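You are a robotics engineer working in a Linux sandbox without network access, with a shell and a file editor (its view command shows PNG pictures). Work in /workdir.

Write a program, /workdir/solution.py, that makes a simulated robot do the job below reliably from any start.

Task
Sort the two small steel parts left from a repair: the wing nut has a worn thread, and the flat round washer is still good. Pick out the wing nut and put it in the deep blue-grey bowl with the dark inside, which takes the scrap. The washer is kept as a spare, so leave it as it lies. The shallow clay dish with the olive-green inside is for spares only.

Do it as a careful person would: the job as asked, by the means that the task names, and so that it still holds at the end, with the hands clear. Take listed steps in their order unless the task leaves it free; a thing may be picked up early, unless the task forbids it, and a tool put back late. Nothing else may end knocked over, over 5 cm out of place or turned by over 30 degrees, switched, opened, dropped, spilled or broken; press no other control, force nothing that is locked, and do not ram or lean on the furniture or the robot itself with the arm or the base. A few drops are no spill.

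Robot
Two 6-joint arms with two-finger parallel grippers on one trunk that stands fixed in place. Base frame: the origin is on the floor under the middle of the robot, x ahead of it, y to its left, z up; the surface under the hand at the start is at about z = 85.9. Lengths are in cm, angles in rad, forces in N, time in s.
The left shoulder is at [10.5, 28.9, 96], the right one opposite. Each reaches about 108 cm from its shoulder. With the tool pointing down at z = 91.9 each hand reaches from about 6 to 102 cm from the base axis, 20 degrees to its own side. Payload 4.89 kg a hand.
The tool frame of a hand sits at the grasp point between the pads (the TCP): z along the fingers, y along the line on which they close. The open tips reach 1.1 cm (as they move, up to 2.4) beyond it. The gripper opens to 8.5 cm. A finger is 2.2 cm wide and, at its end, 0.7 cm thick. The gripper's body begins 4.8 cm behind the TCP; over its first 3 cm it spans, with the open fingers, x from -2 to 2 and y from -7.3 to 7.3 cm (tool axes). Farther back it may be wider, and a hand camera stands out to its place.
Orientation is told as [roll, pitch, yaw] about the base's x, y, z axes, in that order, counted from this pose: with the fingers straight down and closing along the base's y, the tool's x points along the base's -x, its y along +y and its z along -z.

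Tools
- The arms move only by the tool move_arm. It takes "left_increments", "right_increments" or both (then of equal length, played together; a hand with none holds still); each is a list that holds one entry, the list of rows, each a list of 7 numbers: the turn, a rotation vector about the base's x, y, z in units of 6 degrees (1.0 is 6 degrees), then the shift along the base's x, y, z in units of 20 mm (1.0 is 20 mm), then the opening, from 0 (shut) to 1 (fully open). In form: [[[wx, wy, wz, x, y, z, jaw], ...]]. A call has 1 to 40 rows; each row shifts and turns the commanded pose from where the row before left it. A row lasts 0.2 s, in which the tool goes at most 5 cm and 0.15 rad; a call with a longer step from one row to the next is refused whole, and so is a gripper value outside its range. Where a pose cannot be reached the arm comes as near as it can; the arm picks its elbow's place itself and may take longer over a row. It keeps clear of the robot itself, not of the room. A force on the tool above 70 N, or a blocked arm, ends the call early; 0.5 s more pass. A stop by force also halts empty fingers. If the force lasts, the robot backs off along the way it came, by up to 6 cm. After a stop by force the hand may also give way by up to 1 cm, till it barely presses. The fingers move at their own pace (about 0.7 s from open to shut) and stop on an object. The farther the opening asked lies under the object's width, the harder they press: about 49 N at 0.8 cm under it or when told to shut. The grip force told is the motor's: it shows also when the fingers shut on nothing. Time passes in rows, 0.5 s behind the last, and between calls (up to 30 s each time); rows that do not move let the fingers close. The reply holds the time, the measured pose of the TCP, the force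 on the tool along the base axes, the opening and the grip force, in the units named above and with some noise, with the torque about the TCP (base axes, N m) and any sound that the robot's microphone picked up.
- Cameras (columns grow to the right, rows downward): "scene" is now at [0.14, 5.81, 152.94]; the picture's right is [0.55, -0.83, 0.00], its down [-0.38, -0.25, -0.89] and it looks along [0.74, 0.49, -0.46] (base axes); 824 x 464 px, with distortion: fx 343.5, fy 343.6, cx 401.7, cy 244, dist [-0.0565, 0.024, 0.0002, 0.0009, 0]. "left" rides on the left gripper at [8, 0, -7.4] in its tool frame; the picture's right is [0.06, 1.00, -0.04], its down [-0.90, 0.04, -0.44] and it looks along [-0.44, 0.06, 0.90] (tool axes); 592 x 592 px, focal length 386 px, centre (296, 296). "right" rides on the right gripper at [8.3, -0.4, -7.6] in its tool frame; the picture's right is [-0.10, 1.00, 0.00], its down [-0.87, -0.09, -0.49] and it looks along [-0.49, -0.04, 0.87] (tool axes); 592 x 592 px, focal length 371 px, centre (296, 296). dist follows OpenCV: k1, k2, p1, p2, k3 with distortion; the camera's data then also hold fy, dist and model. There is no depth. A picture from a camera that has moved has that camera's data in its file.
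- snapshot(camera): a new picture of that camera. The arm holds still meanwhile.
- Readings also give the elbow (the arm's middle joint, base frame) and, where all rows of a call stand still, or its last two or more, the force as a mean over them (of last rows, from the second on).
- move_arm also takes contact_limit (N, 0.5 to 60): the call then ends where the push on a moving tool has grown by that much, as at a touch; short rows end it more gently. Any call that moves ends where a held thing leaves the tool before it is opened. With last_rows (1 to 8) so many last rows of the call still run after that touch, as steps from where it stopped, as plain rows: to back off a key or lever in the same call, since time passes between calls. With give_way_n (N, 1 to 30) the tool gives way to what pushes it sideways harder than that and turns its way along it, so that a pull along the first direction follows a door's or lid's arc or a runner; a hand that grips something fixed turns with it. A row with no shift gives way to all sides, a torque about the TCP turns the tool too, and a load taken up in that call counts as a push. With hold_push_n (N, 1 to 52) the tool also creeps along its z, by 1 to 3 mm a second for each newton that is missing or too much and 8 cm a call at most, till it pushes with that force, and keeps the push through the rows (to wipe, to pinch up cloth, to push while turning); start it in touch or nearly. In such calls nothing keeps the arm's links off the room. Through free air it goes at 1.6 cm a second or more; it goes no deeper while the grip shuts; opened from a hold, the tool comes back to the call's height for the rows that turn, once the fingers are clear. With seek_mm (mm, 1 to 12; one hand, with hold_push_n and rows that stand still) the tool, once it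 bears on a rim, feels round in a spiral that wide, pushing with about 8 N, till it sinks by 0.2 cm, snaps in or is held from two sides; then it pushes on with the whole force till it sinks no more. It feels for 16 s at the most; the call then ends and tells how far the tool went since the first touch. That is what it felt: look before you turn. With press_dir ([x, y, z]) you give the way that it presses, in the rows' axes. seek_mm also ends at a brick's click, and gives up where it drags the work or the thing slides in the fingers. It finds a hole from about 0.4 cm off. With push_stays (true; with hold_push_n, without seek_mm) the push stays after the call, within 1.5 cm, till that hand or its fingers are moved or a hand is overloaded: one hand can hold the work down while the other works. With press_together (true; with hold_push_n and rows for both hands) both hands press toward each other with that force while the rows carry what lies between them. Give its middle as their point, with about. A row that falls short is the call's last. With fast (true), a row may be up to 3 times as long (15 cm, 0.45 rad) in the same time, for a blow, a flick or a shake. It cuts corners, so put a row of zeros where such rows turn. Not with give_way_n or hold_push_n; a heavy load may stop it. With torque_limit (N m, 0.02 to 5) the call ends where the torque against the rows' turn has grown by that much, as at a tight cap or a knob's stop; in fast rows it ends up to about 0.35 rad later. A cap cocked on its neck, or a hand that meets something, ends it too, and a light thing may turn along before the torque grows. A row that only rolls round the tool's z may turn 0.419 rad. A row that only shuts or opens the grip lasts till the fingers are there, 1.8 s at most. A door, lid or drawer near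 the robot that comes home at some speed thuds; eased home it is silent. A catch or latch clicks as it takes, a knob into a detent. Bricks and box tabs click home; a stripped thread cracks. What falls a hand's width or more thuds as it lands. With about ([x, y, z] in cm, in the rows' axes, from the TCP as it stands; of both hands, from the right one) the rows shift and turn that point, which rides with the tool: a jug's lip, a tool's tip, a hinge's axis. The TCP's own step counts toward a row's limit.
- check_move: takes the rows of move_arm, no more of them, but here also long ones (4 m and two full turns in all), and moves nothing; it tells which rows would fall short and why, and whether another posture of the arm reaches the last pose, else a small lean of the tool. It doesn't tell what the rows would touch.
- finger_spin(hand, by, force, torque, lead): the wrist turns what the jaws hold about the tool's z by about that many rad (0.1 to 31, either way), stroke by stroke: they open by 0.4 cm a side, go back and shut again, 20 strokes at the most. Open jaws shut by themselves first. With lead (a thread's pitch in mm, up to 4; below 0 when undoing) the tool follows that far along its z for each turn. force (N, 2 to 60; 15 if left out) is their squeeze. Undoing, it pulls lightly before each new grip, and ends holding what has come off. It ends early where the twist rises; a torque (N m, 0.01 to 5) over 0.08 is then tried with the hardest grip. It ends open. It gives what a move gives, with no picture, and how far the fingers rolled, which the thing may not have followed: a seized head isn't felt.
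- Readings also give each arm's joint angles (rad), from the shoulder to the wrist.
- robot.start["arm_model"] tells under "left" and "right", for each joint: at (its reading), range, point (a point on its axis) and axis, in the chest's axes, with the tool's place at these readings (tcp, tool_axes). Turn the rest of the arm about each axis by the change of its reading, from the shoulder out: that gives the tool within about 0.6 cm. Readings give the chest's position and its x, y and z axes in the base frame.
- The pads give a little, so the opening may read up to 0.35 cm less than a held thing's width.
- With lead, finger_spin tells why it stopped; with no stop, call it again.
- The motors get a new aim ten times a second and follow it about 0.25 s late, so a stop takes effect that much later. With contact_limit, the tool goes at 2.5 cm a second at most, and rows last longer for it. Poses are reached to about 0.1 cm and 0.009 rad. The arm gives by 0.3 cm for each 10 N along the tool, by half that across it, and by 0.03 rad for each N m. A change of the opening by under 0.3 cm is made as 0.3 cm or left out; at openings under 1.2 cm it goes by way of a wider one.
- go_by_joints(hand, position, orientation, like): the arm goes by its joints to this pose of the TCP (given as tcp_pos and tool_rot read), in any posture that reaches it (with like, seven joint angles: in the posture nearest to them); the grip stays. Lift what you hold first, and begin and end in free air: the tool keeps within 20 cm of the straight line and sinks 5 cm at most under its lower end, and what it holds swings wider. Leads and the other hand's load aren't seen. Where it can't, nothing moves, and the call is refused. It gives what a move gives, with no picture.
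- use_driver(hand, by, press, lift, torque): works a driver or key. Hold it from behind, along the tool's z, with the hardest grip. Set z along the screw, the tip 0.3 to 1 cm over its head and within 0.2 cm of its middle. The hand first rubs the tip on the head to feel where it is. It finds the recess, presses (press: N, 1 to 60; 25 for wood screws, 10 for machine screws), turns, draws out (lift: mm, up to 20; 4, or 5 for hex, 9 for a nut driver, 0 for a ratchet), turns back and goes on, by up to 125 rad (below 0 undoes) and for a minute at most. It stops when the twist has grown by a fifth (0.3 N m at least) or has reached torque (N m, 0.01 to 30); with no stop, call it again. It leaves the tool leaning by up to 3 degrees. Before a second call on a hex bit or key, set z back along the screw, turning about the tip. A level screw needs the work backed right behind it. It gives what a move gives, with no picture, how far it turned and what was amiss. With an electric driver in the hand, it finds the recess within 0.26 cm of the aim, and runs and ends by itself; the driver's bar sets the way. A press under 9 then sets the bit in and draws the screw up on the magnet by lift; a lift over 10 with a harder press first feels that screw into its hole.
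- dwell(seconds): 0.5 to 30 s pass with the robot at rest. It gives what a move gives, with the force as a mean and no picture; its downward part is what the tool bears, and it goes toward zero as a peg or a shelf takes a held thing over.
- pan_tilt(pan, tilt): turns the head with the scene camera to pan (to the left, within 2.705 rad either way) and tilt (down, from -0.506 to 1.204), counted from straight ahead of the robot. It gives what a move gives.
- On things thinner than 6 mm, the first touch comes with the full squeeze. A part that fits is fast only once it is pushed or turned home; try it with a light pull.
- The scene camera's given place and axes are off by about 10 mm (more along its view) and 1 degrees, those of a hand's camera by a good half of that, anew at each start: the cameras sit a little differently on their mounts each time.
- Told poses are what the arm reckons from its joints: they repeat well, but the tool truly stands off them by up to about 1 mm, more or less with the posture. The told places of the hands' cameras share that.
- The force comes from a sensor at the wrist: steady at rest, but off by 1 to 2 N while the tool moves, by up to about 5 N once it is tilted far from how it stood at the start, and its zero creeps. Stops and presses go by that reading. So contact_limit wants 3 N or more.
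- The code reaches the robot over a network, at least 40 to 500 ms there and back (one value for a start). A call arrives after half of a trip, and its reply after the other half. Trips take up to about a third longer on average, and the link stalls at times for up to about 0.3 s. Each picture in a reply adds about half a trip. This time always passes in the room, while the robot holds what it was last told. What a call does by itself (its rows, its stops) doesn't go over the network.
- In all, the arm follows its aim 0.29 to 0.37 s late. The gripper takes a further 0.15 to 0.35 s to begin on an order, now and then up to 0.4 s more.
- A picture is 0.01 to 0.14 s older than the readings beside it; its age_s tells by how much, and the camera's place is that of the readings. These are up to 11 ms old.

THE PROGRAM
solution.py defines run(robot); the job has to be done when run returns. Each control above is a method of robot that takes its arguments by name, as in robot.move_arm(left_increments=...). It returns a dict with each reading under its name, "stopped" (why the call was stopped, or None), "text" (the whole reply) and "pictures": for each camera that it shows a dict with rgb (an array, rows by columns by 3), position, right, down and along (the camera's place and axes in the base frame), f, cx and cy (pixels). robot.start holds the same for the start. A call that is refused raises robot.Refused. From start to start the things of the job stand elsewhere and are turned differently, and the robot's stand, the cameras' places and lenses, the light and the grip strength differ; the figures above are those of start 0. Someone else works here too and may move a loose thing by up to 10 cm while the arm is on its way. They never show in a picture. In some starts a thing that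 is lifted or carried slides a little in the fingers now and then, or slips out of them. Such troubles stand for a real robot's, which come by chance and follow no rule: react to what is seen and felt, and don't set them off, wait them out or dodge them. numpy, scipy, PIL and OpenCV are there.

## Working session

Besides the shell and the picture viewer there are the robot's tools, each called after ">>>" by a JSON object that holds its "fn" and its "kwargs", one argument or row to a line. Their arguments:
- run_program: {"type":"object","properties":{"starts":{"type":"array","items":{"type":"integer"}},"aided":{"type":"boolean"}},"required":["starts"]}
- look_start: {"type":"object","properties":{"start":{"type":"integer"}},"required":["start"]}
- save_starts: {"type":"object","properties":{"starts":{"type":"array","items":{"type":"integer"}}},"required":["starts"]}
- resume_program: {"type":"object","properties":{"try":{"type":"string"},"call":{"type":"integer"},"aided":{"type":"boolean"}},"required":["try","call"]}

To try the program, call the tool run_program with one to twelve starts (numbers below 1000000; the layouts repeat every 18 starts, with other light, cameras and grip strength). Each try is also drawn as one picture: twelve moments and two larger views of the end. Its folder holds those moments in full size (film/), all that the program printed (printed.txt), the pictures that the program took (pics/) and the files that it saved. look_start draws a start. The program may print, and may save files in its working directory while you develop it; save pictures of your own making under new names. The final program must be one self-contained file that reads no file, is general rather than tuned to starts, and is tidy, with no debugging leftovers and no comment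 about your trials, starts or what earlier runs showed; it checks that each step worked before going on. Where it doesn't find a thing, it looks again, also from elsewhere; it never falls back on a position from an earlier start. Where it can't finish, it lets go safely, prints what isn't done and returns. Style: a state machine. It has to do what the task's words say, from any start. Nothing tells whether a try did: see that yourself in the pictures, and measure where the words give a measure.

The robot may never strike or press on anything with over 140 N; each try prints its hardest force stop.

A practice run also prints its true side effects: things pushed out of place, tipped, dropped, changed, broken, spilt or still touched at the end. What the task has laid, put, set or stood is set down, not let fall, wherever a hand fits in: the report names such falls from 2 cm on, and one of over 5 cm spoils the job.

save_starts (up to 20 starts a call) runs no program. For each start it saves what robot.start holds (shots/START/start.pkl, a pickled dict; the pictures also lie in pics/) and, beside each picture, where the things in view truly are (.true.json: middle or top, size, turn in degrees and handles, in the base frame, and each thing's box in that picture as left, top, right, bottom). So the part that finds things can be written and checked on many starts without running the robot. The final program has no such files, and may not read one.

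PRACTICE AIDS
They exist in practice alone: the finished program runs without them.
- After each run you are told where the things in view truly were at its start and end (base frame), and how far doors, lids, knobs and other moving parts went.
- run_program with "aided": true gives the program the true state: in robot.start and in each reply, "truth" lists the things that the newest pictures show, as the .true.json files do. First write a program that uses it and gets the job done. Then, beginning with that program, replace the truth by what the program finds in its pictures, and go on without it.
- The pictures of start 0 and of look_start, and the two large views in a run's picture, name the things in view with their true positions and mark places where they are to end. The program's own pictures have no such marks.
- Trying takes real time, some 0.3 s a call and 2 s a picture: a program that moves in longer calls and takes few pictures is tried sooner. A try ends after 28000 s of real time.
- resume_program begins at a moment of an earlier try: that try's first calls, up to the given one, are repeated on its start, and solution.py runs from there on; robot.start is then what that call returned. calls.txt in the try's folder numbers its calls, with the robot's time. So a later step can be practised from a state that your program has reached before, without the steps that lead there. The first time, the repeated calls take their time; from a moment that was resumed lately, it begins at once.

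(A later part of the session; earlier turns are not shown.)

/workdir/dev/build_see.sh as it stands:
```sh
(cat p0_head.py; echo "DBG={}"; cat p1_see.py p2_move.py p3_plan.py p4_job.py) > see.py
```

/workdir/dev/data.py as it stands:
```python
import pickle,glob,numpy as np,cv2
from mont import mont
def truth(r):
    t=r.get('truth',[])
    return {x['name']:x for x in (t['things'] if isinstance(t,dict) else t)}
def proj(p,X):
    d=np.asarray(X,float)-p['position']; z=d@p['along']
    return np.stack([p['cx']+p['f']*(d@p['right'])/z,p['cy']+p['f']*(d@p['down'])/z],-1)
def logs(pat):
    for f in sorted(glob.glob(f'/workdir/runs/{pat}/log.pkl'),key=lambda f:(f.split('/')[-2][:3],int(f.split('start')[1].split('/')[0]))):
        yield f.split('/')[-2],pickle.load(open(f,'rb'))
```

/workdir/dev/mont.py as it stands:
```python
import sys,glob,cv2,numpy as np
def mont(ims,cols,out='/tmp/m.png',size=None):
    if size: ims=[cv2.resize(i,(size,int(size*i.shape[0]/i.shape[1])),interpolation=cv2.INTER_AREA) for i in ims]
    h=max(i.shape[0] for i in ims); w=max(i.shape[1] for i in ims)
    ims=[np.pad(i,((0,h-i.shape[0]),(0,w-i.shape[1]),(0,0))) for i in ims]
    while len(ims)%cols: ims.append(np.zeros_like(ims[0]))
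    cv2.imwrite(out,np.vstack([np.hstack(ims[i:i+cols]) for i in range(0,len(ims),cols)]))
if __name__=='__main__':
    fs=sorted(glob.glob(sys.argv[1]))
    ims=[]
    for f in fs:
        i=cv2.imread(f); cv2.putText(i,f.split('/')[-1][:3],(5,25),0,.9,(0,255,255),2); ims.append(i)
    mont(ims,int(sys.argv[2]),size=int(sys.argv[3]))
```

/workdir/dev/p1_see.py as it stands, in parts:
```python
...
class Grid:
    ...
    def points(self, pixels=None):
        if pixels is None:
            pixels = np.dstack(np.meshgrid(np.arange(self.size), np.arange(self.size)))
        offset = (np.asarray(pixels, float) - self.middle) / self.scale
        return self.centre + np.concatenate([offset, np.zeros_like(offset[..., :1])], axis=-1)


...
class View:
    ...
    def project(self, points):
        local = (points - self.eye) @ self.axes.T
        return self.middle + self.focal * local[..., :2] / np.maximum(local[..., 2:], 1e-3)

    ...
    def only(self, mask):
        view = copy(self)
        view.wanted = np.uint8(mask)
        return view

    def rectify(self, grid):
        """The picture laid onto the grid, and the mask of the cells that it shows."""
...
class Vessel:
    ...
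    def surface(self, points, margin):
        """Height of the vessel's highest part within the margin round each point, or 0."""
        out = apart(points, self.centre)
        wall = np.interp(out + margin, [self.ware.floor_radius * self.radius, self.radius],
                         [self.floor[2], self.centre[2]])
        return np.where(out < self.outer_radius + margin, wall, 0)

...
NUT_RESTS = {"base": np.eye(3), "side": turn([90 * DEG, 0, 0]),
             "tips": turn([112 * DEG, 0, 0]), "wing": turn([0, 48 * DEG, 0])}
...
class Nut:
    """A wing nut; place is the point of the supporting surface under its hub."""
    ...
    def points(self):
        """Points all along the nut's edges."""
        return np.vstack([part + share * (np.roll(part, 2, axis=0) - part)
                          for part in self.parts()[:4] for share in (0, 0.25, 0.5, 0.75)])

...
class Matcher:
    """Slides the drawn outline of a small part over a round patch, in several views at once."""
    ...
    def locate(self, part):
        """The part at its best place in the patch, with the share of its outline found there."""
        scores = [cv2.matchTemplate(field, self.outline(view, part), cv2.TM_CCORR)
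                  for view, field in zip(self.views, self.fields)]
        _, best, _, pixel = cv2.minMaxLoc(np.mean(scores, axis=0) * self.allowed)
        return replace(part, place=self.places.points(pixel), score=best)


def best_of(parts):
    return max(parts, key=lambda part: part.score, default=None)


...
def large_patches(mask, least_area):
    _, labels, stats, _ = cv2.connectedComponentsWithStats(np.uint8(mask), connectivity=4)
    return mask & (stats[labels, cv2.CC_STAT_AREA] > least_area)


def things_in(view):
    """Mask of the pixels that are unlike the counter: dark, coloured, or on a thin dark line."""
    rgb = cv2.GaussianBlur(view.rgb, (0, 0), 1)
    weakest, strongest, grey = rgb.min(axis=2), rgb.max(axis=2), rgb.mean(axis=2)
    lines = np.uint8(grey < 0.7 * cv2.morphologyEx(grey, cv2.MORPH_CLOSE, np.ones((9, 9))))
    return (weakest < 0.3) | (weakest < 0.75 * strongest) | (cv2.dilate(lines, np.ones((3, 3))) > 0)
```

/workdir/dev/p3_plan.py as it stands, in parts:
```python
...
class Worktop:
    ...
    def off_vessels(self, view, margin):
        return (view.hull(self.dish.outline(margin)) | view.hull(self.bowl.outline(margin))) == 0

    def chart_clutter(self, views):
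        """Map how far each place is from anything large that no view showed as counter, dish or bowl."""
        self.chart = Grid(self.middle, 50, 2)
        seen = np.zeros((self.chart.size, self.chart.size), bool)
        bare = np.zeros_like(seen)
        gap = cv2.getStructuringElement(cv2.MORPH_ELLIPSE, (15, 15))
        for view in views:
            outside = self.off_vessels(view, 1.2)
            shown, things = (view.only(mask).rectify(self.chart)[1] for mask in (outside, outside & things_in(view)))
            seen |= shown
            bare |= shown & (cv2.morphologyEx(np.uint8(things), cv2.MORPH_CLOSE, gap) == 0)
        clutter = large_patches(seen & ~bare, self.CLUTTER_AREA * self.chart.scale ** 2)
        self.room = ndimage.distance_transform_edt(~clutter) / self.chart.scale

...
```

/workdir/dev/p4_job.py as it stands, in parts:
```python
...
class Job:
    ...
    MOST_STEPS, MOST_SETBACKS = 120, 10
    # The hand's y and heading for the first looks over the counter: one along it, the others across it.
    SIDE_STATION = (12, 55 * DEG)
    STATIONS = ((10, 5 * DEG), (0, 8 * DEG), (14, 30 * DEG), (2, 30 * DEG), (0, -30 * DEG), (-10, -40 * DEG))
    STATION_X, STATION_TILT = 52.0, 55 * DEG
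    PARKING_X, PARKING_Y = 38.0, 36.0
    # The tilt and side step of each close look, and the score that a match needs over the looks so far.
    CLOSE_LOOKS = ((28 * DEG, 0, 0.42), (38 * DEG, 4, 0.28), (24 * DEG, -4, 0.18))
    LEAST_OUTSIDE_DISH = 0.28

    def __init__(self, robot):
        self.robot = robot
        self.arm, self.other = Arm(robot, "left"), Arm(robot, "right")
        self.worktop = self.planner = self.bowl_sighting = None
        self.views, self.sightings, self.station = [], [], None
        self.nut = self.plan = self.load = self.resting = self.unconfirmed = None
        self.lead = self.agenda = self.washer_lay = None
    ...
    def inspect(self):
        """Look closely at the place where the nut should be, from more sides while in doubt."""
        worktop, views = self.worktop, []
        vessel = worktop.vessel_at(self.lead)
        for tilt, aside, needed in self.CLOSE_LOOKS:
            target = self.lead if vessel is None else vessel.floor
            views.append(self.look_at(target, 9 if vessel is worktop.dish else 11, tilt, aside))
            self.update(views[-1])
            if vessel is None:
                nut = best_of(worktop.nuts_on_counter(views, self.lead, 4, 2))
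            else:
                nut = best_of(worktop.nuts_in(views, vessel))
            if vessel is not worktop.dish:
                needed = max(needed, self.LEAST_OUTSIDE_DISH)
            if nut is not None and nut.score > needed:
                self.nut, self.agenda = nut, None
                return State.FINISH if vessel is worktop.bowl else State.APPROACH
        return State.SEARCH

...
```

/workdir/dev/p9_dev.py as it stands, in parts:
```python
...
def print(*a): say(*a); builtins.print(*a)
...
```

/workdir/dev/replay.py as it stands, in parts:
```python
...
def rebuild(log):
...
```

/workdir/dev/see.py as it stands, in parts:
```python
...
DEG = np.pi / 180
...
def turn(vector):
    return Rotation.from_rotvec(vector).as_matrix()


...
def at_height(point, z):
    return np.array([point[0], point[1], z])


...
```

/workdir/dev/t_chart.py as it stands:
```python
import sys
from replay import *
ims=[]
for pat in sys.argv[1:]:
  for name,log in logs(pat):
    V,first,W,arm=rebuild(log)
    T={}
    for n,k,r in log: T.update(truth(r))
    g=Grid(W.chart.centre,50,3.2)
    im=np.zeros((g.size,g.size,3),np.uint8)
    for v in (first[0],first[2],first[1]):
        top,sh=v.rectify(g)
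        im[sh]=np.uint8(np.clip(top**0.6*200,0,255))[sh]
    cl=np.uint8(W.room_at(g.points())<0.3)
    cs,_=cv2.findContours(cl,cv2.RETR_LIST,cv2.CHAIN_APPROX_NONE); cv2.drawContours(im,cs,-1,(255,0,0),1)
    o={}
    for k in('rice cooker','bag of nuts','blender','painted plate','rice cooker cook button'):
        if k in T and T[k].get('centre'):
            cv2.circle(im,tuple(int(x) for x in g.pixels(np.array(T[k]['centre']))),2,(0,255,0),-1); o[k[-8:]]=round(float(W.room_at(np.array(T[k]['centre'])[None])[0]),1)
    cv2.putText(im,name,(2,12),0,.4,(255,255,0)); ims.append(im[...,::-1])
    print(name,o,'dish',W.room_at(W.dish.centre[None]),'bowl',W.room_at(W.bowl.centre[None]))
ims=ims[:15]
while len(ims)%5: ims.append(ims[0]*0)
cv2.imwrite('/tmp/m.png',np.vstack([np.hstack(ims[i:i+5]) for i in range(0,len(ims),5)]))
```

View /tmp/m.png

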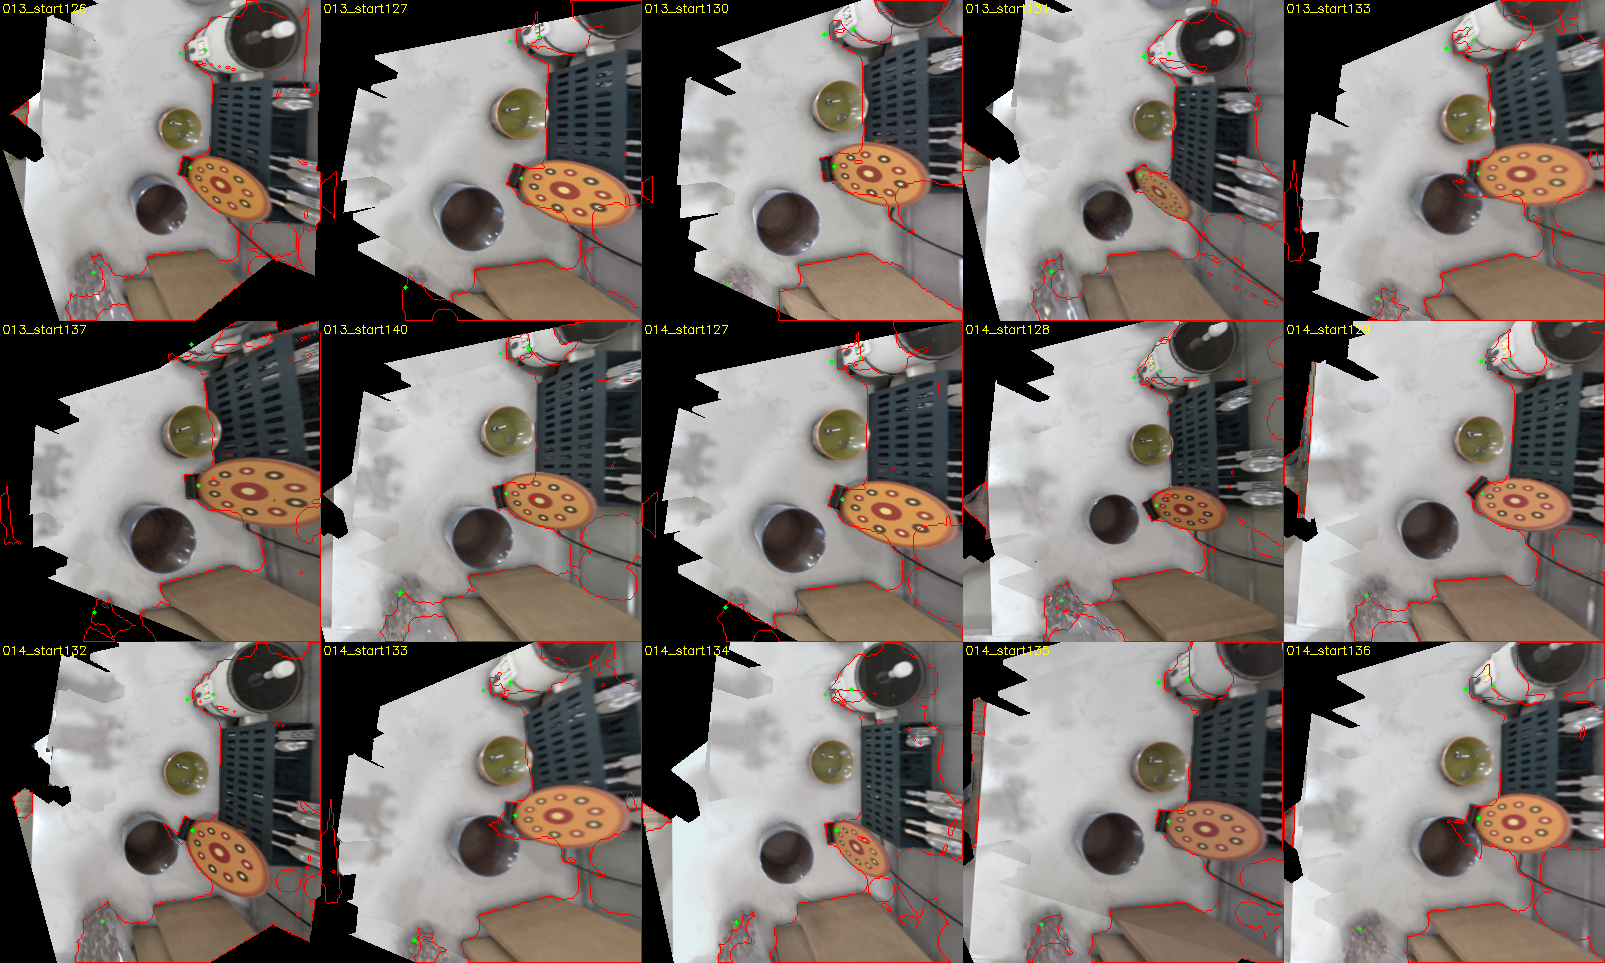

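```bash
cd /workdir/dev; python3 - <<'E'
s=open('p3_plan.py').read()
old=s[s.index("        seen = np.zeros((self.chart.size"):s.index("        self.room = ndimage")]
s=s.replace(old,'''        places, gap = self.chart.points(), cv2.getStructuringElement(cv2.MORPH_ELLIPSE, (15, 15))
        bare = self.surface(places, 0.5) > self.height
        seen = np.zeros_like(bare)
        for view in views:
            outside = self.off_vessels(view, 1.2)
            shown, things = (view.only(mask).rectify(self.chart)[1] for mask in (outside, outside & things_in(view)))
            seen |= shown
            bare |= shown & (cv2.morphologyEx(np.uint8(things), cv2.MORPH_CLOSE, gap) == 0)
        clutter = cv2.morphologyEx(np.uint8(seen & ~bare), cv2.MORPH_CLOSE, gap) > 0
        clutter = large_patches(clutter, self.CLUTTER_AREA * self.chart.scale ** 2)
''')
open('p3_plan.py','w').write(s)
s=open('p1_see.py').read()
s=s.replace('''    lines = np.uint8(grey < 0.7 * cv2.morphologyEx(grey, cv2.MORPH_CLOSE, np.ones((9, 9))))
    return (weakest < 0.3) | (weakest < 0.75 * strongest) | (cv2.dilate(lines, np.ones((3, 3))) > 0)
''','''    lines = grey < 0.75 * cv2.morphologyEx(grey, cv2.MORPH_CLOSE, np.ones((9, 9)))
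    return cv2.dilate(np.uint8((weakest < 0.3) | (weakest < 0.78 * strongest) | lines), np.ones((3, 3))) > 0
''')
open('p1_see.py','w').write(s)
E
sh build_see.sh; python3 t_chart.py '01[34]_*' '015_*' '009_*' '012_*'
```

```text
013_start126 {'e cooker': 0.0, ' of nuts': 0.0, 'ed plate': 0.0, 'k button': 1.7} dish [9.67] bowl [7.62]
013_start127 {'e cooker': 0.0, ' of nuts': 0.0, 'ed plate': 0.0, 'k button': 1.8} dish [11.67] bowl [17.15]
013_start130 {'e cooker': 1.8, ' of nuts': 0.0, 'ed plate': 0.0, 'k button': 1.4} dish [10.46] bowl [17.97]
013_start131 {'e cooker': 0.0, ' of nuts': 0.0, 'ed plate': 0.0, 'k button': 1.3} dish [8.6] bowl [11.06]
013_start133 {'e cooker': 2.4, ' of nuts': 0.0, 'ed plate': 0.0, 'k button': 1.9} dish [10.21] bowl [8.98]
013_start137 {'e cooker': 1.9, ' of nuts': 0.0, 'ed plate': 0.0} dish [10.63] bowl [16.53]
013_start140 {'e cooker': 0.0, ' of nuts': 0.0, 'ed plate': 0.0, 'k button': 1.8} dish [12.07] bowl [11.06]
014_start127 {'e cooker': 0.0, ' of nuts': 0.0, 'ed plate': 0.0, 'k button': 1.9} dish [11.74] bowl [17.57]
014_start128 {'e cooker': 0.0, ' of nuts': 0.0, 'ed plate': 0.0, 'k button': 1.3} dish [8.5] bowl [7.61]
014_start129 {'e cooker': 0.0, ' of nuts': 0.0, 'ed plate': 0.0, 'k button': 1.4} dish [11.57] bowl [17.45]
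014_start132 {'e cooker': 0.0, ' of nuts': 0.0, 'ed plate': 0.0, 'k button': 1.4} dish [12.73] bowl [8.1]
014_start133 {'e cooker': 2.0, ' of nuts': 0.0, 'ed plate': 0.0, 'k button': 1.9} dish [10.2] bowl [8.98]
014_start134 {'e cooker': 0.0, ' of nuts': 0.7, 'ed plate': 0.0, 'k button': 1.8} dish [10.83] bowl [11.93]
014_start135 {'e cooker': 0.0, ' of nuts': 0.0, 'ed plate': 0.0, 'k button': 2.0} dish [12.39] bowl [18.17]
014_start136 {'e cooker': 0.5, ' of nuts': 0.3, 'ed plate': 0.0, 'k button': 1.4} dish [13.12] bowl [8.92]
015_start112 {'e cooker': 1.9, ' of nuts': 0.0, 'ed plate': 0.0, 'k button': 2.0} dish [10.45] bowl [17.63]
015_start113 {'e cooker': 0.0, ' of nuts': 0.0, 'ed plate': 0.0, 'k button': 1.6} dish [8.86] bowl [11.06]
015_start117 {'e cooker': 0.0, ' of nuts': 0.0, 'ed plate': 0.0, 'k button': 1.9} dish [12.32] bowl [17.81]
015_start120 {'e cooker': 0.0, ' of nuts': 0.0, 'ed plate': 0.0, 'k button': 1.9} dish [9.48] bowl [11.2]
015_start121 {'e cooker': 0.0, ' of nuts': 0.0, 'blender': 4.9, 'ed plate': 0.0, 'k button': 1.0} dish [8.51] bowl [11.6]
015_start138 {'e cooker': 0.0, ' of nuts': 0.0, 'ed plate': 0.0, 'k button': 1.7} dish [9.49] bowl [8.63]
015_start139 {'e cooker': 0.0, ' of nuts': 0.0, 'ed plate': 0.0, 'k button': 1.5} dish [8.53] bowl [7.8]
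015_start141 {'e cooker': 0.0, ' of nuts': 0.2, 'ed plate': 0.0, 'k button': 1.3} dish [8.93] bowl [8.03]
009_start110 {'e cooker': 0.0, ' of nuts': 0.0, 'ed plate': 0.0, 'k button': 1.4} dish [8.46] bowl [7.6]
009_start111 {'e cooker': 0.2, ' of nuts': 19.0, 'ed plate': 0.0, 'k button': 1.5} dish [11.64] bowl [17.57]
009_start113 {'e cooker': 0.0, ' of nuts': 9.3, 'ed plate': 0.0, 'k button': 1.3} dish [8.73] bowl [7.74]
009_start114 {'e cooker': 0.0, ' of nuts': 21.4, 'ed plate': 0.0, 'k button': 1.5} dish [12.71] bowl [8.38]
009_start115 {'e cooker': 1.6, ' of nuts': 0.0, 'ed plate': 0.0, 'k button': 0.7} dish [10.36] bowl [8.98]
009_start117 {'e cooker': 0.0, ' of nuts': 15.6, 'ed plate': 0.0, 'k button': 1.9} dish [12.35] bowl [17.72]
009_start118 {'e cooker': 2.4, ' of nuts': 14.6, 'ed plate': 0.0, 'k button': 1.5} dish [13.08] bowl [9.12]
009_start120 {'e cooker': 0.0, ' of nuts': 31.4, 'ed plate': 0.0, 'k button': 1.7} dish [9.44] bowl [8.42]
009_start121 {'e cooker': 0.0, ' of nuts': 21.9, 'ed plate': 0.0, 'k button': 1.5} dish [8.48] bowl [11.55]
009_start122 {'e cooker': 0.0, ' of nuts': 0.0, 'ed plate': 0.0, 'k button': 1.3} dish [12.1] bowl [9.01]
009_start123 {'e cooker': 0.0, ' of nuts': 35.5, 'ed plate': 0.0, 'k button': 1.3} dish [8.92] bowl [8.09]
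009_start125 {'e cooker': 0.5, ' of nuts': 21.6, 'ed plate': 0.0, 'k button': 1.4} dish [13.07] bowl [8.6]
012_start112 {'e cooker': 1.5, ' of nuts': 0.1, 'ed plate': 0.0, 'k button': 1.4} dish [10.47] bowl [15.81]
012_start113 {'e cooker': 0.0, ' of nuts': 9.3, 'blender': 7.2, 'ed plate': 0.0, 'k button': 1.4} dish [8.83] bowl [11.16]
012_start117 {'e cooker': 0.0, ' of nuts': 15.7, 'ed plate': 0.0, 'k button': 1.5} dish [12.37] bowl [17.7]
012_start118 {'e cooker': 1.4, ' of nuts': 14.5, 'ed plate': 0.0, 'k button': 1.5} dish [13.04] bowl [9.13]
012_start120 {'e cooker': 0.0, ' of nuts': 32.4, 'ed plate': 0.0, 'k button': 1.7} dish [9.45] bowl [11.64]
012_start121 {'e cooker': 0.0, ' of nuts': 22.3, 'ed plate': 0.0, 'k button': 1.5} dish [8.5] bowl [11.53]
```

View /tmp/m.png

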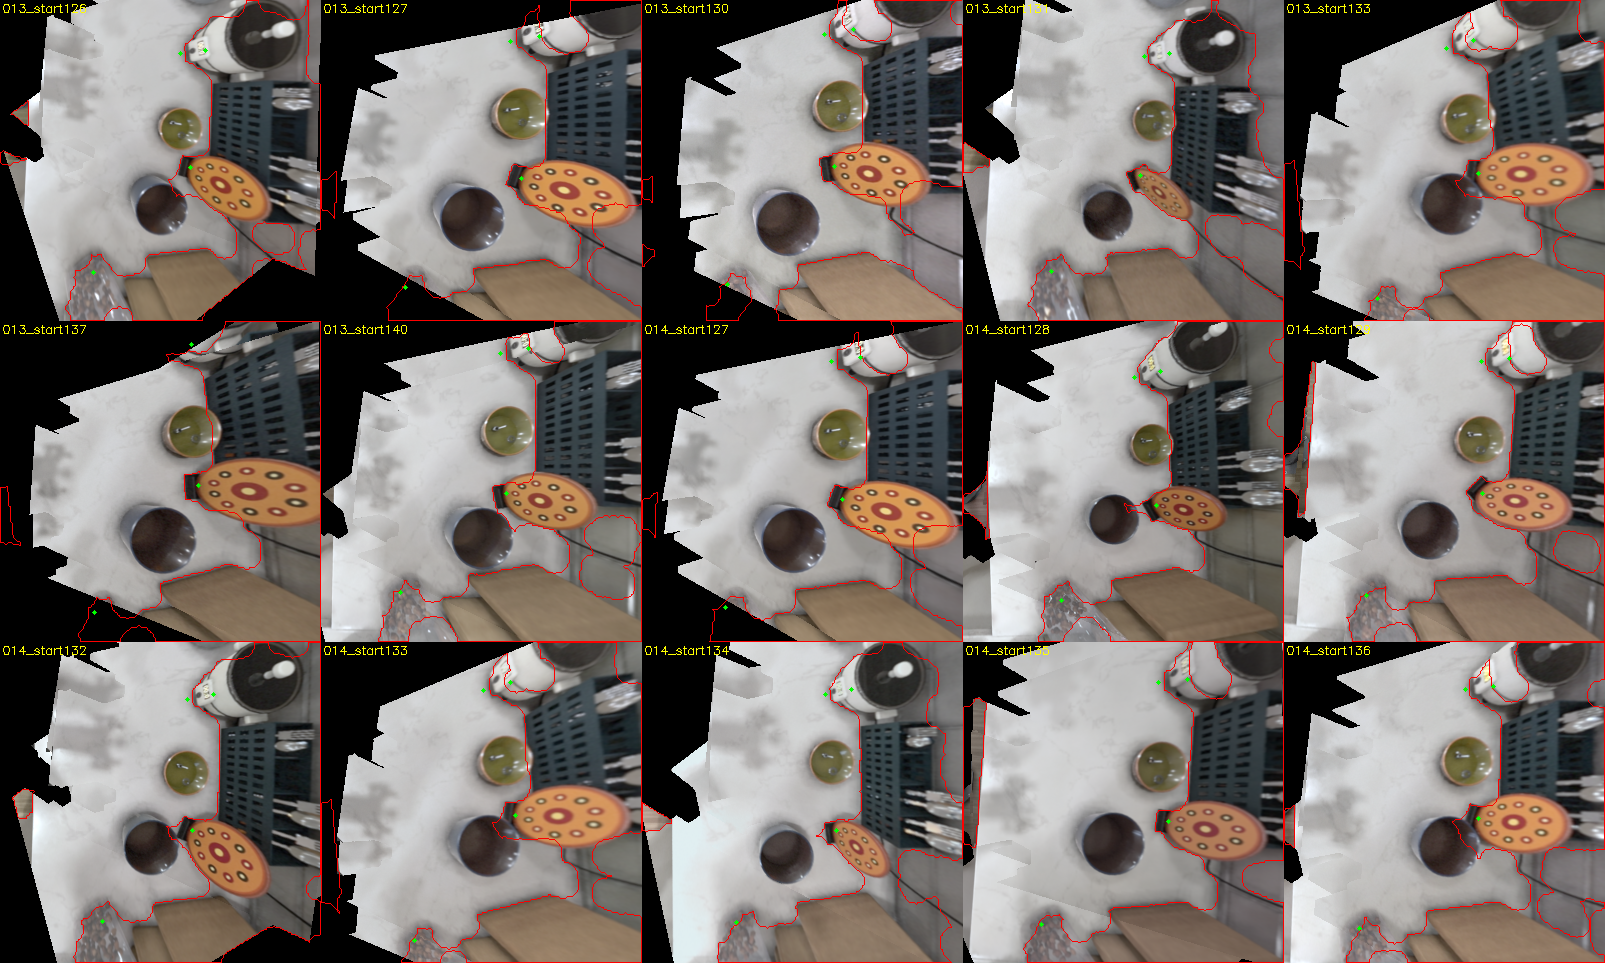

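```bash
cd /workdir/dev; cp p3_plan.py /tmp/p3_keep.py; python3 - <<'E'
s=open('p3_plan.py').read()
s=s.replace("bare = self.surface(places, 0.5) > self.height","bare = self.surface(places, 1.5) > self.height")
open('p3_plan.py','w').write(s)
E
sh build_see.sh; python3 t_chart.py '01[345]_*' | cut -c1-140; cat > t_crop.py <<'E'
import sys
from replay import *
ims=[]
for name,log in logs(sys.argv[1]):
    V,first,W,arm=rebuild(log)
    for v in V:
        if v.n in map(int,sys.argv[2].split(',')):
            t=v.T.get('wing nut'); print(v.n,t)
            if t is None: continue
            c=v.project(np.array(t['centre'],float))
            im=cv2.getRectSubPix(np.uint8(np.clip(v.rgb**0.6*220,0,255)),(110,110),tuple(map(float,c)))
            ims.append(cv2.resize(im,None,fx=3,fy=3,interpolation=cv2.INTER_CUBIC)[...,::-1])
while len(ims)%4: ims.append(ims[0]*0)
cv2.imwrite('/tmp/m.png',np.vstack([np.hstack(ims[i:i+4]) for i in range(0,len(ims),4)]))
E
python3 t_crop.py 015_start121 19,20,21,22,23,24,25; grep -h TRUE ../runs/01[0-5]*/trace.txt | grep -o '[0-9]*)\]' | sort -n | uniq -c | tr '\n' ' '
```

```text
013_start126 {'e cooker': 0.0, ' of nuts': 0.0, 'ed plate': 0.0, 'k button': 1.7} dish [9.67] bowl [8.72]
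013_start127 {'e cooker': 0.0, ' of nuts': 0.0, 'ed plate': 0.0, 'k button': 1.8} dish [11.67] bowl [17.15]
013_start130 {'e cooker': 1.8, ' of nuts': 0.0, 'ed plate': 0.0, 'k button': 1.4} dish [10.46] bowl [17.97]
013_start131 {'e cooker': 0.0, ' of nuts': 0.0, 'ed plate': 0.0, 'k button': 1.3} dish [8.6] bowl [11.06]
013_start133 {'e cooker': 2.4, ' of nuts': 0.0, 'ed plate': 0.0, 'k button': 1.9} dish [10.21] bowl [9.87]
013_start137 {'e cooker': 1.9, ' of nuts': 0.0, 'ed plate': 0.0} dish [10.63] bowl [16.53]
013_start140 {'e cooker': 0.0, ' of nuts': 0.0, 'ed plate': 0.0, 'k button': 1.8} dish [12.07] bowl [11.06]
014_start127 {'e cooker': 0.0, ' of nuts': 0.0, 'ed plate': 0.0, 'k button': 1.9} dish [11.74] bowl [17.57]
014_start128 {'e cooker': 0.0, ' of nuts': 0.0, 'ed plate': 0.0, 'k button': 1.3} dish [8.5] bowl [8.68]
014_start129 {'e cooker': 0.0, ' of nuts': 0.0, 'ed plate': 0.0, 'k button': 1.4} dish [11.57] bowl [17.45]
014_start132 {'e cooker': 0.0, ' of nuts': 0.0, 'ed plate': 0.0, 'k button': 1.4} dish [12.73] bowl [9.27]
014_start133 {'e cooker': 2.0, ' of nuts': 0.0, 'ed plate': 0.0, 'k button': 1.9} dish [10.2] bowl [9.87]
014_start134 {'e cooker': 0.0, ' of nuts': 0.7, 'ed plate': 0.0, 'k button': 1.8} dish [10.83] bowl [14.67]
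014_start135 {'e cooker': 0.0, ' of nuts': 0.0, 'ed plate': 0.0, 'k button': 2.0} dish [12.39] bowl [18.17]
014_start136 {'e cooker': 0.5, ' of nuts': 0.3, 'ed plate': 0.0, 'k button': 1.4} dish [13.12] bowl [9.91]
015_start112 {'e cooker': 1.9, ' of nuts': 0.0, 'ed plate': 0.0, 'k button': 2.0} dish [10.45] bowl [17.63]
015_start113 {'e cooker': 0.0, ' of nuts': 0.0, 'ed plate': 0.0, 'k button': 1.6} dish [8.86] bowl [11.06]
015_start117 {'e cooker': 0.0, ' of nuts': 0.0, 'ed plate': 0.0, 'k button': 1.9} dish [12.32] bowl [17.81]
015_start120 {'e cooker': 0.0, ' of nuts': 0.0, 'ed plate': 0.0, 'k button': 1.9} dish [9.48] bowl [11.2]
015_start121 {'e cooker': 0.0, ' of nuts': 0.0, 'blender': 4.9, 'ed plate': 0.0, 'k button': 1.0} dish [8.51] bowl [11.6]
015_start138 {'e cooker': 0.0, ' of nuts': 0.0, 'ed plate': 0.0, 'k button': 1.7} dish [9.49] bowl [9.34]
015_start139 {'e cooker': 0.0, ' of nuts': 0.0, 'ed plate': 0.0, 'k button': 1.5} dish [8.53] bowl [8.61]
015_start141 {'e cooker': 0.0, ' of nuts': 0.2, 'ed plate': 0.0, 'k button': 1.3} dish [8.93] bowl [9.1]
19 {'name': 'wing nut', 'centre': [53.1, 25.7, 89.5], 'size': [3.5, 1.2, 1.9], 'yaw': 22.0, 'tilt': 53, 'foot_top_z': [87.5, 91.5]}
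20 {'name': 'wing nut', 'centre': [53.1, 25.7, 89.5], 'size': [3.5, 1.2, 1.9], 'yaw': 22.0, 'tilt': 53, 'foot_top_z': [87.5, 91.5]}
21 {'name': 'wing nut', 'centre': [53.1, 25.7, 89.5], 'size': [3.5, 1.2, 1.9], 'yaw': 22.0, 'tilt': 53, 'foot_top_z': [87.5, 91.5]}
22 {'name': 'wing nut', 'centre': [75.9, 42.1, 96.1], 'size': [3.5, 1.2, 1.9], 'yaw': 50.0, 'tilt': 53, 'foot_top_z': [94.0, 98.1]}
23 {'name': 'wing nut', 'centre': [76.3, 42.2, 90.0], 'size': [3.5, 1.2, 1.9], 'yaw': 46.0, 'tilt': 53, 'foot_top_z': [88.0, 92.0]}
24 {'name': 'wing nut', 'centre': [76.3, 42.2, 90.0], 'size': [3.5, 1.2, 1.9], 'yaw': 46.0, 'tilt': 53, 'foot_top_z': [88.0, 92.0]}
25 {'name': 'wing nut', 'centre': [76.3, 42.2, 90.0], 'size': [3.5, 1.2, 1.9], 'yaw': 46.0, 'tilt': 53, 'foot_top_z': [88.0, 92.0]}
     65 0)]       1 50)]      17 53)]      29 90)]       1 91)]      22 112)]      24 113)]       2 114)] 
```

View /tmp/m.png

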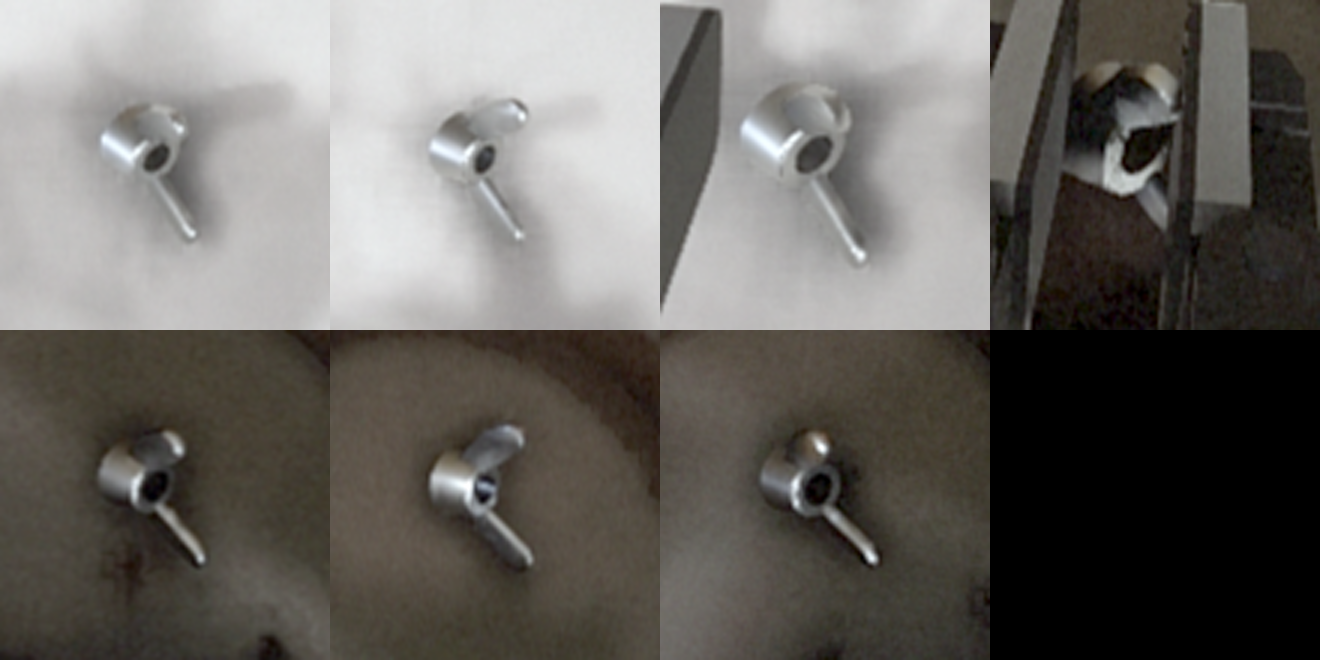

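```bash
cd /workdir/dev; grep -l -E 'TRUE.* 5[03]\)' ../runs/01[0-5]*/trace.txt; cat > t_rest.py <<'E'
import sys
from replay import *
for pat in sys.argv[1:]:
  for name,log in logs(pat):
    V,first,W,arm=rebuild(log)
    G={}
    for v in V:
        t=v.T.get('wing nut')
        if t and v.state=='inspect' and 40<t['tilt']<70: G.setdefault(tuple(t['centre'])+(t['yaw'],t['tilt']),[]).append(v)
    for c,vs in G.items():
        c3=np.array(c[:3]); near=at_height(c3,float(W.surface(c3[None])[0]))
        vs=[v for v in vs if np.linalg.norm(v.eye-near)<26 and 60<v.project(near).min() and v.project(near).max()<500][:3]
        if not vs: continue
        M=Matcher(vs,near,1.5,16); res=[]
        for pitch in range(30,55,3):
            for roll in range(-50,51,5):
                NUT_RESTS['wing']=turn([roll*DEG,0,0])@turn([0,pitch*DEG,0])
                n=best_of(M.locate(Nut(near,'wing',(c[3]+b+d)*DEG,k)) for b in (0,180) for d in range(-40,41,5) for k in (vs[0].T['wing nut']['size'][0],))
                res.append((round(n.score,2),pitch,roll,round(n.yaw/DEG),round(np.arccos(NUT_RESTS['wing'][2,2])/DEG)))
        print(name,c,len(vs),'span',vs[0].T['wing nut']['size'][0],round(W.nut_span,2),sorted(res)[::-1][:4])
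E
python3 t_rest.py $(grep -l -E 'TRUE.* 5[03]\)' ../runs/01[0-5]*/trace.txt | cut -d/ -f3)
```

```text
../runs/011_start110/trace.txt
../runs/015_start121/trace.txt
011_start110 (89.5, -2.0, 87.8, -2.0, 50) 1 span 3.6 3.15 [(0.37, 54, 0, 198, 54), (0.37, 54, -5, 198, 54), (0.37, 48, -5, 198, 48), (0.36, 51, -5, 198, 51)]
015_start121 (53.1, 25.7, 89.5, 22.0, 53) 3 span 3.5 3.16 [(0.3, 54, -10, 212, 55), (0.29, 54, 10, 202, 55), (0.29, 54, 5, 207, 54), (0.29, 54, 0, 207, 54)]
015_start121 (76.3, 42.2, 90.0, 46.0, 53) 3 span 3.5 3.16 [(0.35, 51, -20, 251, 54), (0.33, 51, -25, 251, 55), (0.32, 54, -20, 251, 56), (0.32, 54, -25, 256, 58)]
```

```bash
cd /workdir/dev; python3 - <<'E'
s=open('p4_job.py').read()
s=s.replace("""            if vessel is not worktop.dish:
                needed = max(needed, self.LEAST_OUTSIDE_DISH)
""","""            if vessel is not (worktop.bowl if self.released else worktop.dish):
                needed = max(needed, self.LEAST_OUTSIDE_DISH)
""").replace("LEAST_OUTSIDE_DISH","STRAY_SCORE")
s=s.replace("    STRAY_SCORE = 0.28","    # The least score for a nut anywhere but in the vessel that should hold it.\n    STRAY_SCORE = 0.28")
open('p4_job.py','w').write(s)
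E
sh build_see.sh; cat t_log.py; python3 t_log.py carry,set_down,inspect '015_start113' | tail -14 | cut -c1-250; python3 t_log.py set_down '014_*' | cut -c1-200 | head -44
```

```text
import sys
from data import *
np.set_printoptions(precision=2,suppress=True,linewidth=200)
for pat in sys.argv[2:]:
  for name,log in logs(pat):
    print(name)
    for n,k,r in log[1:]:
        if k['state'] in sys.argv[1].split(','):
            if n=='snapshot': print('   pic',{a:b for a,b in truth(r).get('wing nut',{}).items() if a in('centre','yaw','tilt')}); continue
            side='left' if 'left_increments' in k else 'right'; rows=np.array(k[side+'_increments'][0])
            print(k['state'],len(rows),r['t'],r[side+'_tcp_pos'],r[side+'_contact_force'],r[side+'_grip_width'],r[side+'_finger_force'],(r['stopped'] or '')[:50],[v for kk,v in r.items() if 'sound' in kk])
   pic {}
inspect 4 131.7 [67.69, 41.86, 96.66] [-0.3, -0.2, -0.6] 8.51 0.1  []
   pic {}
inspect 6 156.1 [80.2, 9.54, 96.12] [0.7, -0.4, -0.1] 8.51 0.1  []
   pic {'centre': [83.4, 9.5, 86.2], 'yaw': -148.0, 'tilt': 0}
carry 24 181.7 [69.31, 44.31, 94.54] [0.2, -0.9, -0.3] 1.09 74.4  []
   pic {'centre': [69.7, 44.4, 93.0], 'yaw': -154.0, 'tilt': 7}
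set_down 5 183.6 [69.39, 44.33, 90.32] [0.5, -1.0, 0.2] 1.09 75.2  []
set_down 15 186.4 [69.4, 44.42, 88.39] [0.4, -1.1, 1.2] 1.09 75.0 stopped in row 11 (left hand): the force on the to []
set_down 3 188.1 [69.41, 44.42, 88.4] [0.6, -0.9, 0.4] 2.56 0.0  []
set_down 6 190.0 [69.39, 44.32, 94.43] [0.8, -1.5, -0.1] 2.56 0.0  []
inspect 3 191.6 [66.99, 43.22, 96.72] [-0.1, -0.9, -1.2] 2.56 0.0  []
inspect 3 193.8 [66.97, 43.22, 96.71] [0.1, -0.7, -1.1] 8.51 0.0  []
   pic {'centre': [69.3, 45.1, 86.7], 'yaw': -154.0, 'tilt': 0}
014_start127
set_down 6 66.6 [78.89, 22.3, 102.84] [-1.6, -0.7, -0.6] 1.31 77.7  []
set_down 11 69.5 [78.88, 22.4, 100.9] [-1.3, -0.6, 0.8] 1.31 77.4 stopped in row 11 (right hand): the force on the t []
set_down 3 71.1 [78.88, 22.4, 100.9] [-1.4, -0.5, 0.1] 2.8 0.0  []
set_down 6 73.0 [78.87, 22.41, 107.92] [-1.8, -0.6, -0.4] 2.8 0.6  []
014_start128
set_down 5 50.0 [78.31, 19.37, 91.42] [2.1, 0.0, -1.3] 1.2 63.4  []
set_down 11 53.0 [78.29, 19.36, 89.63] [2.5, 0.0, 0.0] 1.2 63.1 stopped in row 11 (left hand): the force on the to []
set_down 3 54.8 [78.28, 19.36, 89.63] [2.3, -0.1, -1.1] 2.68 0.1  []
set_down 5 56.6 [78.34, 19.35, 95.56] [2.2, 0.0, -1.2] 2.68 0.1  []
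014_start129
set_down 6 57.2 [75.19, 29.44, 100.55] [0.3, -0.4, -0.2] 1.4 95.7  []
set_down 11 60.1 [75.22, 29.45, 98.62] [0.7, -0.3, 1.3] 1.4 95.9 stopped in row 11 (left hand): the force on the to []
set_down 3 62.2 [75.22, 29.45, 98.61] [0.3, -0.4, 0.0] 2.88 0.3  []
set_down 6 64.4 [75.2, 29.46, 105.21] [0.1, -0.3, -0.2] 2.88 0.3  []
014_start132
set_down 5 48.9 [67.83, 37.34, 91.72] [0.1, -1.2, 0.8] 1.2 50.7  []
set_down 11 51.5 [67.85, 37.34, 89.94] [0.3, -1.8, 1.9] 1.2 50.8 stopped in row 10 (left hand): the force on the to []
set_down 3 53.2 [67.85, 37.34, 89.93] [0.3, -1.8, 1.4] 2.69 0.1  []
set_down 6 55.2 [67.82, 37.35, 96.14] [0.2, -1.6, 0.4] 2.69 0.0  []
014_start133
set_down 6 65.8 [82.55, 9.92, 99.32] [-1.2, 0.3, 0.6] 1.23 26.8  []
set_down 11 68.5 [82.47, 9.95, 97.51] [-0.9, 0.2, 1.6] 1.23 26.8 stopped in row 11 (right hand): the force on the t []
set_down 3 70.2 [82.47, 9.95, 97.5] [-1.0, 0.2, 0.8] 2.77 0.1  []
set_down 6 72.1 [82.43, 9.95, 104.24] [-1.2, 0.4, 0.1] 2.77 0.1  []
014_start134
set_down 5 49.7 [67.22, 41.44, 93.47] [0.6, 0.6, -0.2] 1.12 43.6  []
set_down 11 52.4 [67.25, 41.44, 91.63] [1.0, 0.9, 0.5] 1.12 42.9 stopped in row 10 (left hand): the force on the to []
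set_down 3 54.1 [67.24, 41.43, 91.63] [0.8, 0.6, 0.3] 2.65 0.0  []
set_down 6 56.0 [67.17, 41.43, 97.87] [0.5, 0.5, -0.3] 2.65 0.1  []
014_start135
set_down 6 48.7 [80.56, 24.28, 103.04] [1.1, 0.5, 0.5] 1.33 89.1  []
set_down 11 51.4 [80.53, 24.29, 101.31] [0.7, -0.3, 1.4] 1.33 88.8 stopped in row 10 (left hand): the force on the to []
set_down 3 53.1 [80.53, 24.29, 101.31] [0.9, 0.5, 0.6] 2.89 0.0  []
set_down 6 55.0 [80.57, 24.26, 108.1] [1.2, 0.6, -0.6] 2.89 0.0  []
014_start136
set_down 6 53.6 [82.78, 21.42, 100.54] [0.4, -0.3, -0.5] 1.31 59.8  []
set_down 11 56.5 [82.84, 21.31, 98.73] [0.4, 0.1, 0.2] 1.31 60.0 stopped in row 11 (left hand): the force on the to []
set_down 3 58.6 [82.85, 21.31, 98.74] [0.4, -0.2, -0.4] 2.8 0.0  []
set_down 6 60.7 [82.86, 21.33, 105.5] [0.5, -0.3, -0.7] 2.8 0.2  []
```

```bash
cd /workdir/dev; python3 t_log.py approach,grasp,carry,recover '015_start121' | head -16 | cut -c1-220; sed -n 1,62p ../runs/015_start121/trace.txt | grep -E '^>|dish|TRUE|plan|INJ|cpu' | cut -c1-220; python3 - <<'E'
from data import *
for name,log in logs('015_start121'):
    for n,k,r in log[1:40]:
        T=truth(r)
        if n=='snapshot': print(k['state'],[(a,T[a]['centre'],T[a]['yaw']) for a in('clay dish','washer','wing nut') if a in T])
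E
```

```text
015_start121
approach 3 30.4 [84.2, 13.84, 98.26] [0.2, -0.3, 1.0] 2.88 0.0  []
approach 3 31.7 [85.95, 12.59, 94.9] [0.7, 0.0, 0.8] 2.88 0.2  []
   pic {'centre': [86.8, 12.5, 89.9], 'yaw': 9.0, 'tilt': 0}
grasp 17 37.0 [85.96, 12.55, 91.34] [0.0, -0.4, 4.2] 2.88 0.1  []
grasp 2 38.1 [85.96, 12.55, 91.34] [0.7, -0.5, 3.0] 2.88 0.2  []
grasp 6 40.9 [85.89, 12.58, 91.39] [0.2, -0.9, 3.8] 1.16 35.6  []
grasp 3 42.6 [85.96, 12.57, 91.4] [-0.4, -0.5, 3.3] 1.16 82.6  []
grasp 5 44.4 [85.94, 12.52, 94.81] [0.4, -0.5, 0.0] 1.16 37.1  []
carry 17 49.0 [73.5, 34.64, 97.72] [0.4, -0.9, 0.6] 2.0 0.1  []
carry 3 50.7 [73.5, 34.64, 97.71] [0.1, -0.7, 0.1] 0.0 69.3  []
recover 3 52.0 [73.5, 34.64, 97.71] [0.4, -0.9, 0.3] 0.0 68.8  []
recover 3 53.7 [73.5, 34.64, 97.71] [0.1, -0.8, 0.1] 2.0 0.1  []
approach 3 162.7 [47.56, 28.55, 99.7] [0.3, -1.0, 0.3] 4.12 0.1  []
approach 5 164.4 [53.07, 24.78, 94.47] [0.2, 0.0, 0.3] 4.12 0.2  []
   pic {'centre': [53.1, 25.7, 89.5], 'yaw': 22.0, 'tilt': 53}
> survey t=0.0
     rim dish 0.93
     rim dish 0.95
   cpu 2.1 left at [ 52.    -0.02 125.42] tilt 55 head 8 w=8.50
   dish [88.84 14.67 90.4 ] r5.45 bowl [76.11 42.65 92.62] r6.43 washer None nut None
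> measure t=14.1
     rim dish 0.97
     rim dish 1.0
   cpu 0.9 left at [84.12 13.82 98.67] tilt 31 head 6 w=8.50
   dish [87.94 14.22 91.36] r5.52 bowl [75.12 42.24 93.53] r6.41 washer None nut None
> inspect t=22.3
     rim dish 1.0
   cpu 3.6 left at [84.2  13.85 98.26] tilt 31 head 5 w=8.50
   TRUE [([86.8, 12.5, 89.9], 9.0, 0)]
   dish [87.97 14.23 91.36] r5.52 bowl [75.12 42.24 93.53] r6.41 washer [89.76 16.73 89.18] nut base [86.88 12.68 89.18] yaw 9 span 3.14 s=0.61
> approach t=24.2
   cpu 1.6 left at [85.95 12.59 94.9 ] tilt 43 head 10 w=2.88
   plan [85.99 12.53 91.78] 2.89 crowd 0.02
> grasp t=31.7
   cpu 0.0 left at [85.94 12.52 94.81] tilt 43 head 10 w=1.16
> carry t=44.4
   INJECTED DROP 11 0
   cpu 0.5 left at [73.5  34.64 97.71] tilt 34 head 24 w=0.00
> recover t=50.7
   cpu 0.0 left at [73.5  34.64 97.71] tilt 34 head 24 w=2.00
> search t=53.7
   cpu 0.0 left at [73.5  34.64 97.71] tilt 34 head 24 w=2.00
> inspect t=53.7
     rim dish None
     rim dish None
     rim dish None
   cpu 21.4 left at [ 73.24  37.55 100.15] tilt 27 head 20 w=8.50
survey [('washer', [89.7, 16.6, 89.1], 9.0), ('wing nut', [86.8, 12.5, 89.9], 9.0)]
survey [('washer', [89.7, 16.6, 89.1], 9.0), ('wing nut', [86.8, 12.5, 89.9], 9.0)]
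survey [('washer', [89.7, 16.6, 89.1], 9.0), ('wing nut', [86.8, 12.5, 89.9], 9.0)]
measure [('clay dish', [87.9, 14.1, 89.8], 9.0), ('washer', [89.7, 16.6, 89.1], 9.0), ('wing nut', [86.8, 12.5, 89.9], 9.0)]
measure [('clay dish', [87.9, 14.1, 89.8], 9.0), ('washer', [89.7, 16.6, 89.1], 9.0), ('wing nut', [86.8, 12.5, 89.9], 9.0)]
inspect [('clay dish', [87.9, 14.1, 89.8], 9.0), ('washer', [89.7, 16.6, 89.1], 9.0), ('wing nut', [86.8, 12.5, 89.9], 9.0)]
approach [('clay dish', [87.9, 14.1, 89.8], 9.0), ('washer', [89.7, 16.6, 89.1], 9.0), ('wing nut', [86.8, 12.5, 89.9], 9.0)]
inspect [('clay dish', [88.0, 13.4, 89.8], 9.0), ('washer', [90.0, 15.6, 89.1], 9.0), ('wing nut', [53.1, 25.7, 89.5], 22.0)]
inspect [('clay dish', [88.0, 13.4, 89.8], 9.0), ('washer', [90.0, 15.6, 89.1], 9.0), ('wing nut', [53.1, 25.7, 89.5], 22.0)]
inspect [('clay dish', [88.0, 13.4, 89.8], 9.0), ('washer', [90.0, 15.6, 89.1], 9.0), ('wing nut', [53.1, 25.7, 89.5], 22.0)]
scan [('clay dish', [88.0, 13.4, 89.8], 9.0), ('washer', [90.0, 15.6, 89.1], 9.0), ('wing nut', [53.1, 25.7, 89.5], 22.0)]
inspect [('clay dish', [88.0, 13.4, 89.8], 9.0), ('washer', [90.0, 15.6, 89.1], 9.0), ('wing nut', [53.1, 25.7, 89.5], 22.0)]
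inspect [('clay dish', [88.0, 13.4, 89.8], 9.0), ('washer', [90.0, 15.6, 89.1], 9.0), ('wing nut', [53.1, 25.7, 89.5], 22.0)]
```

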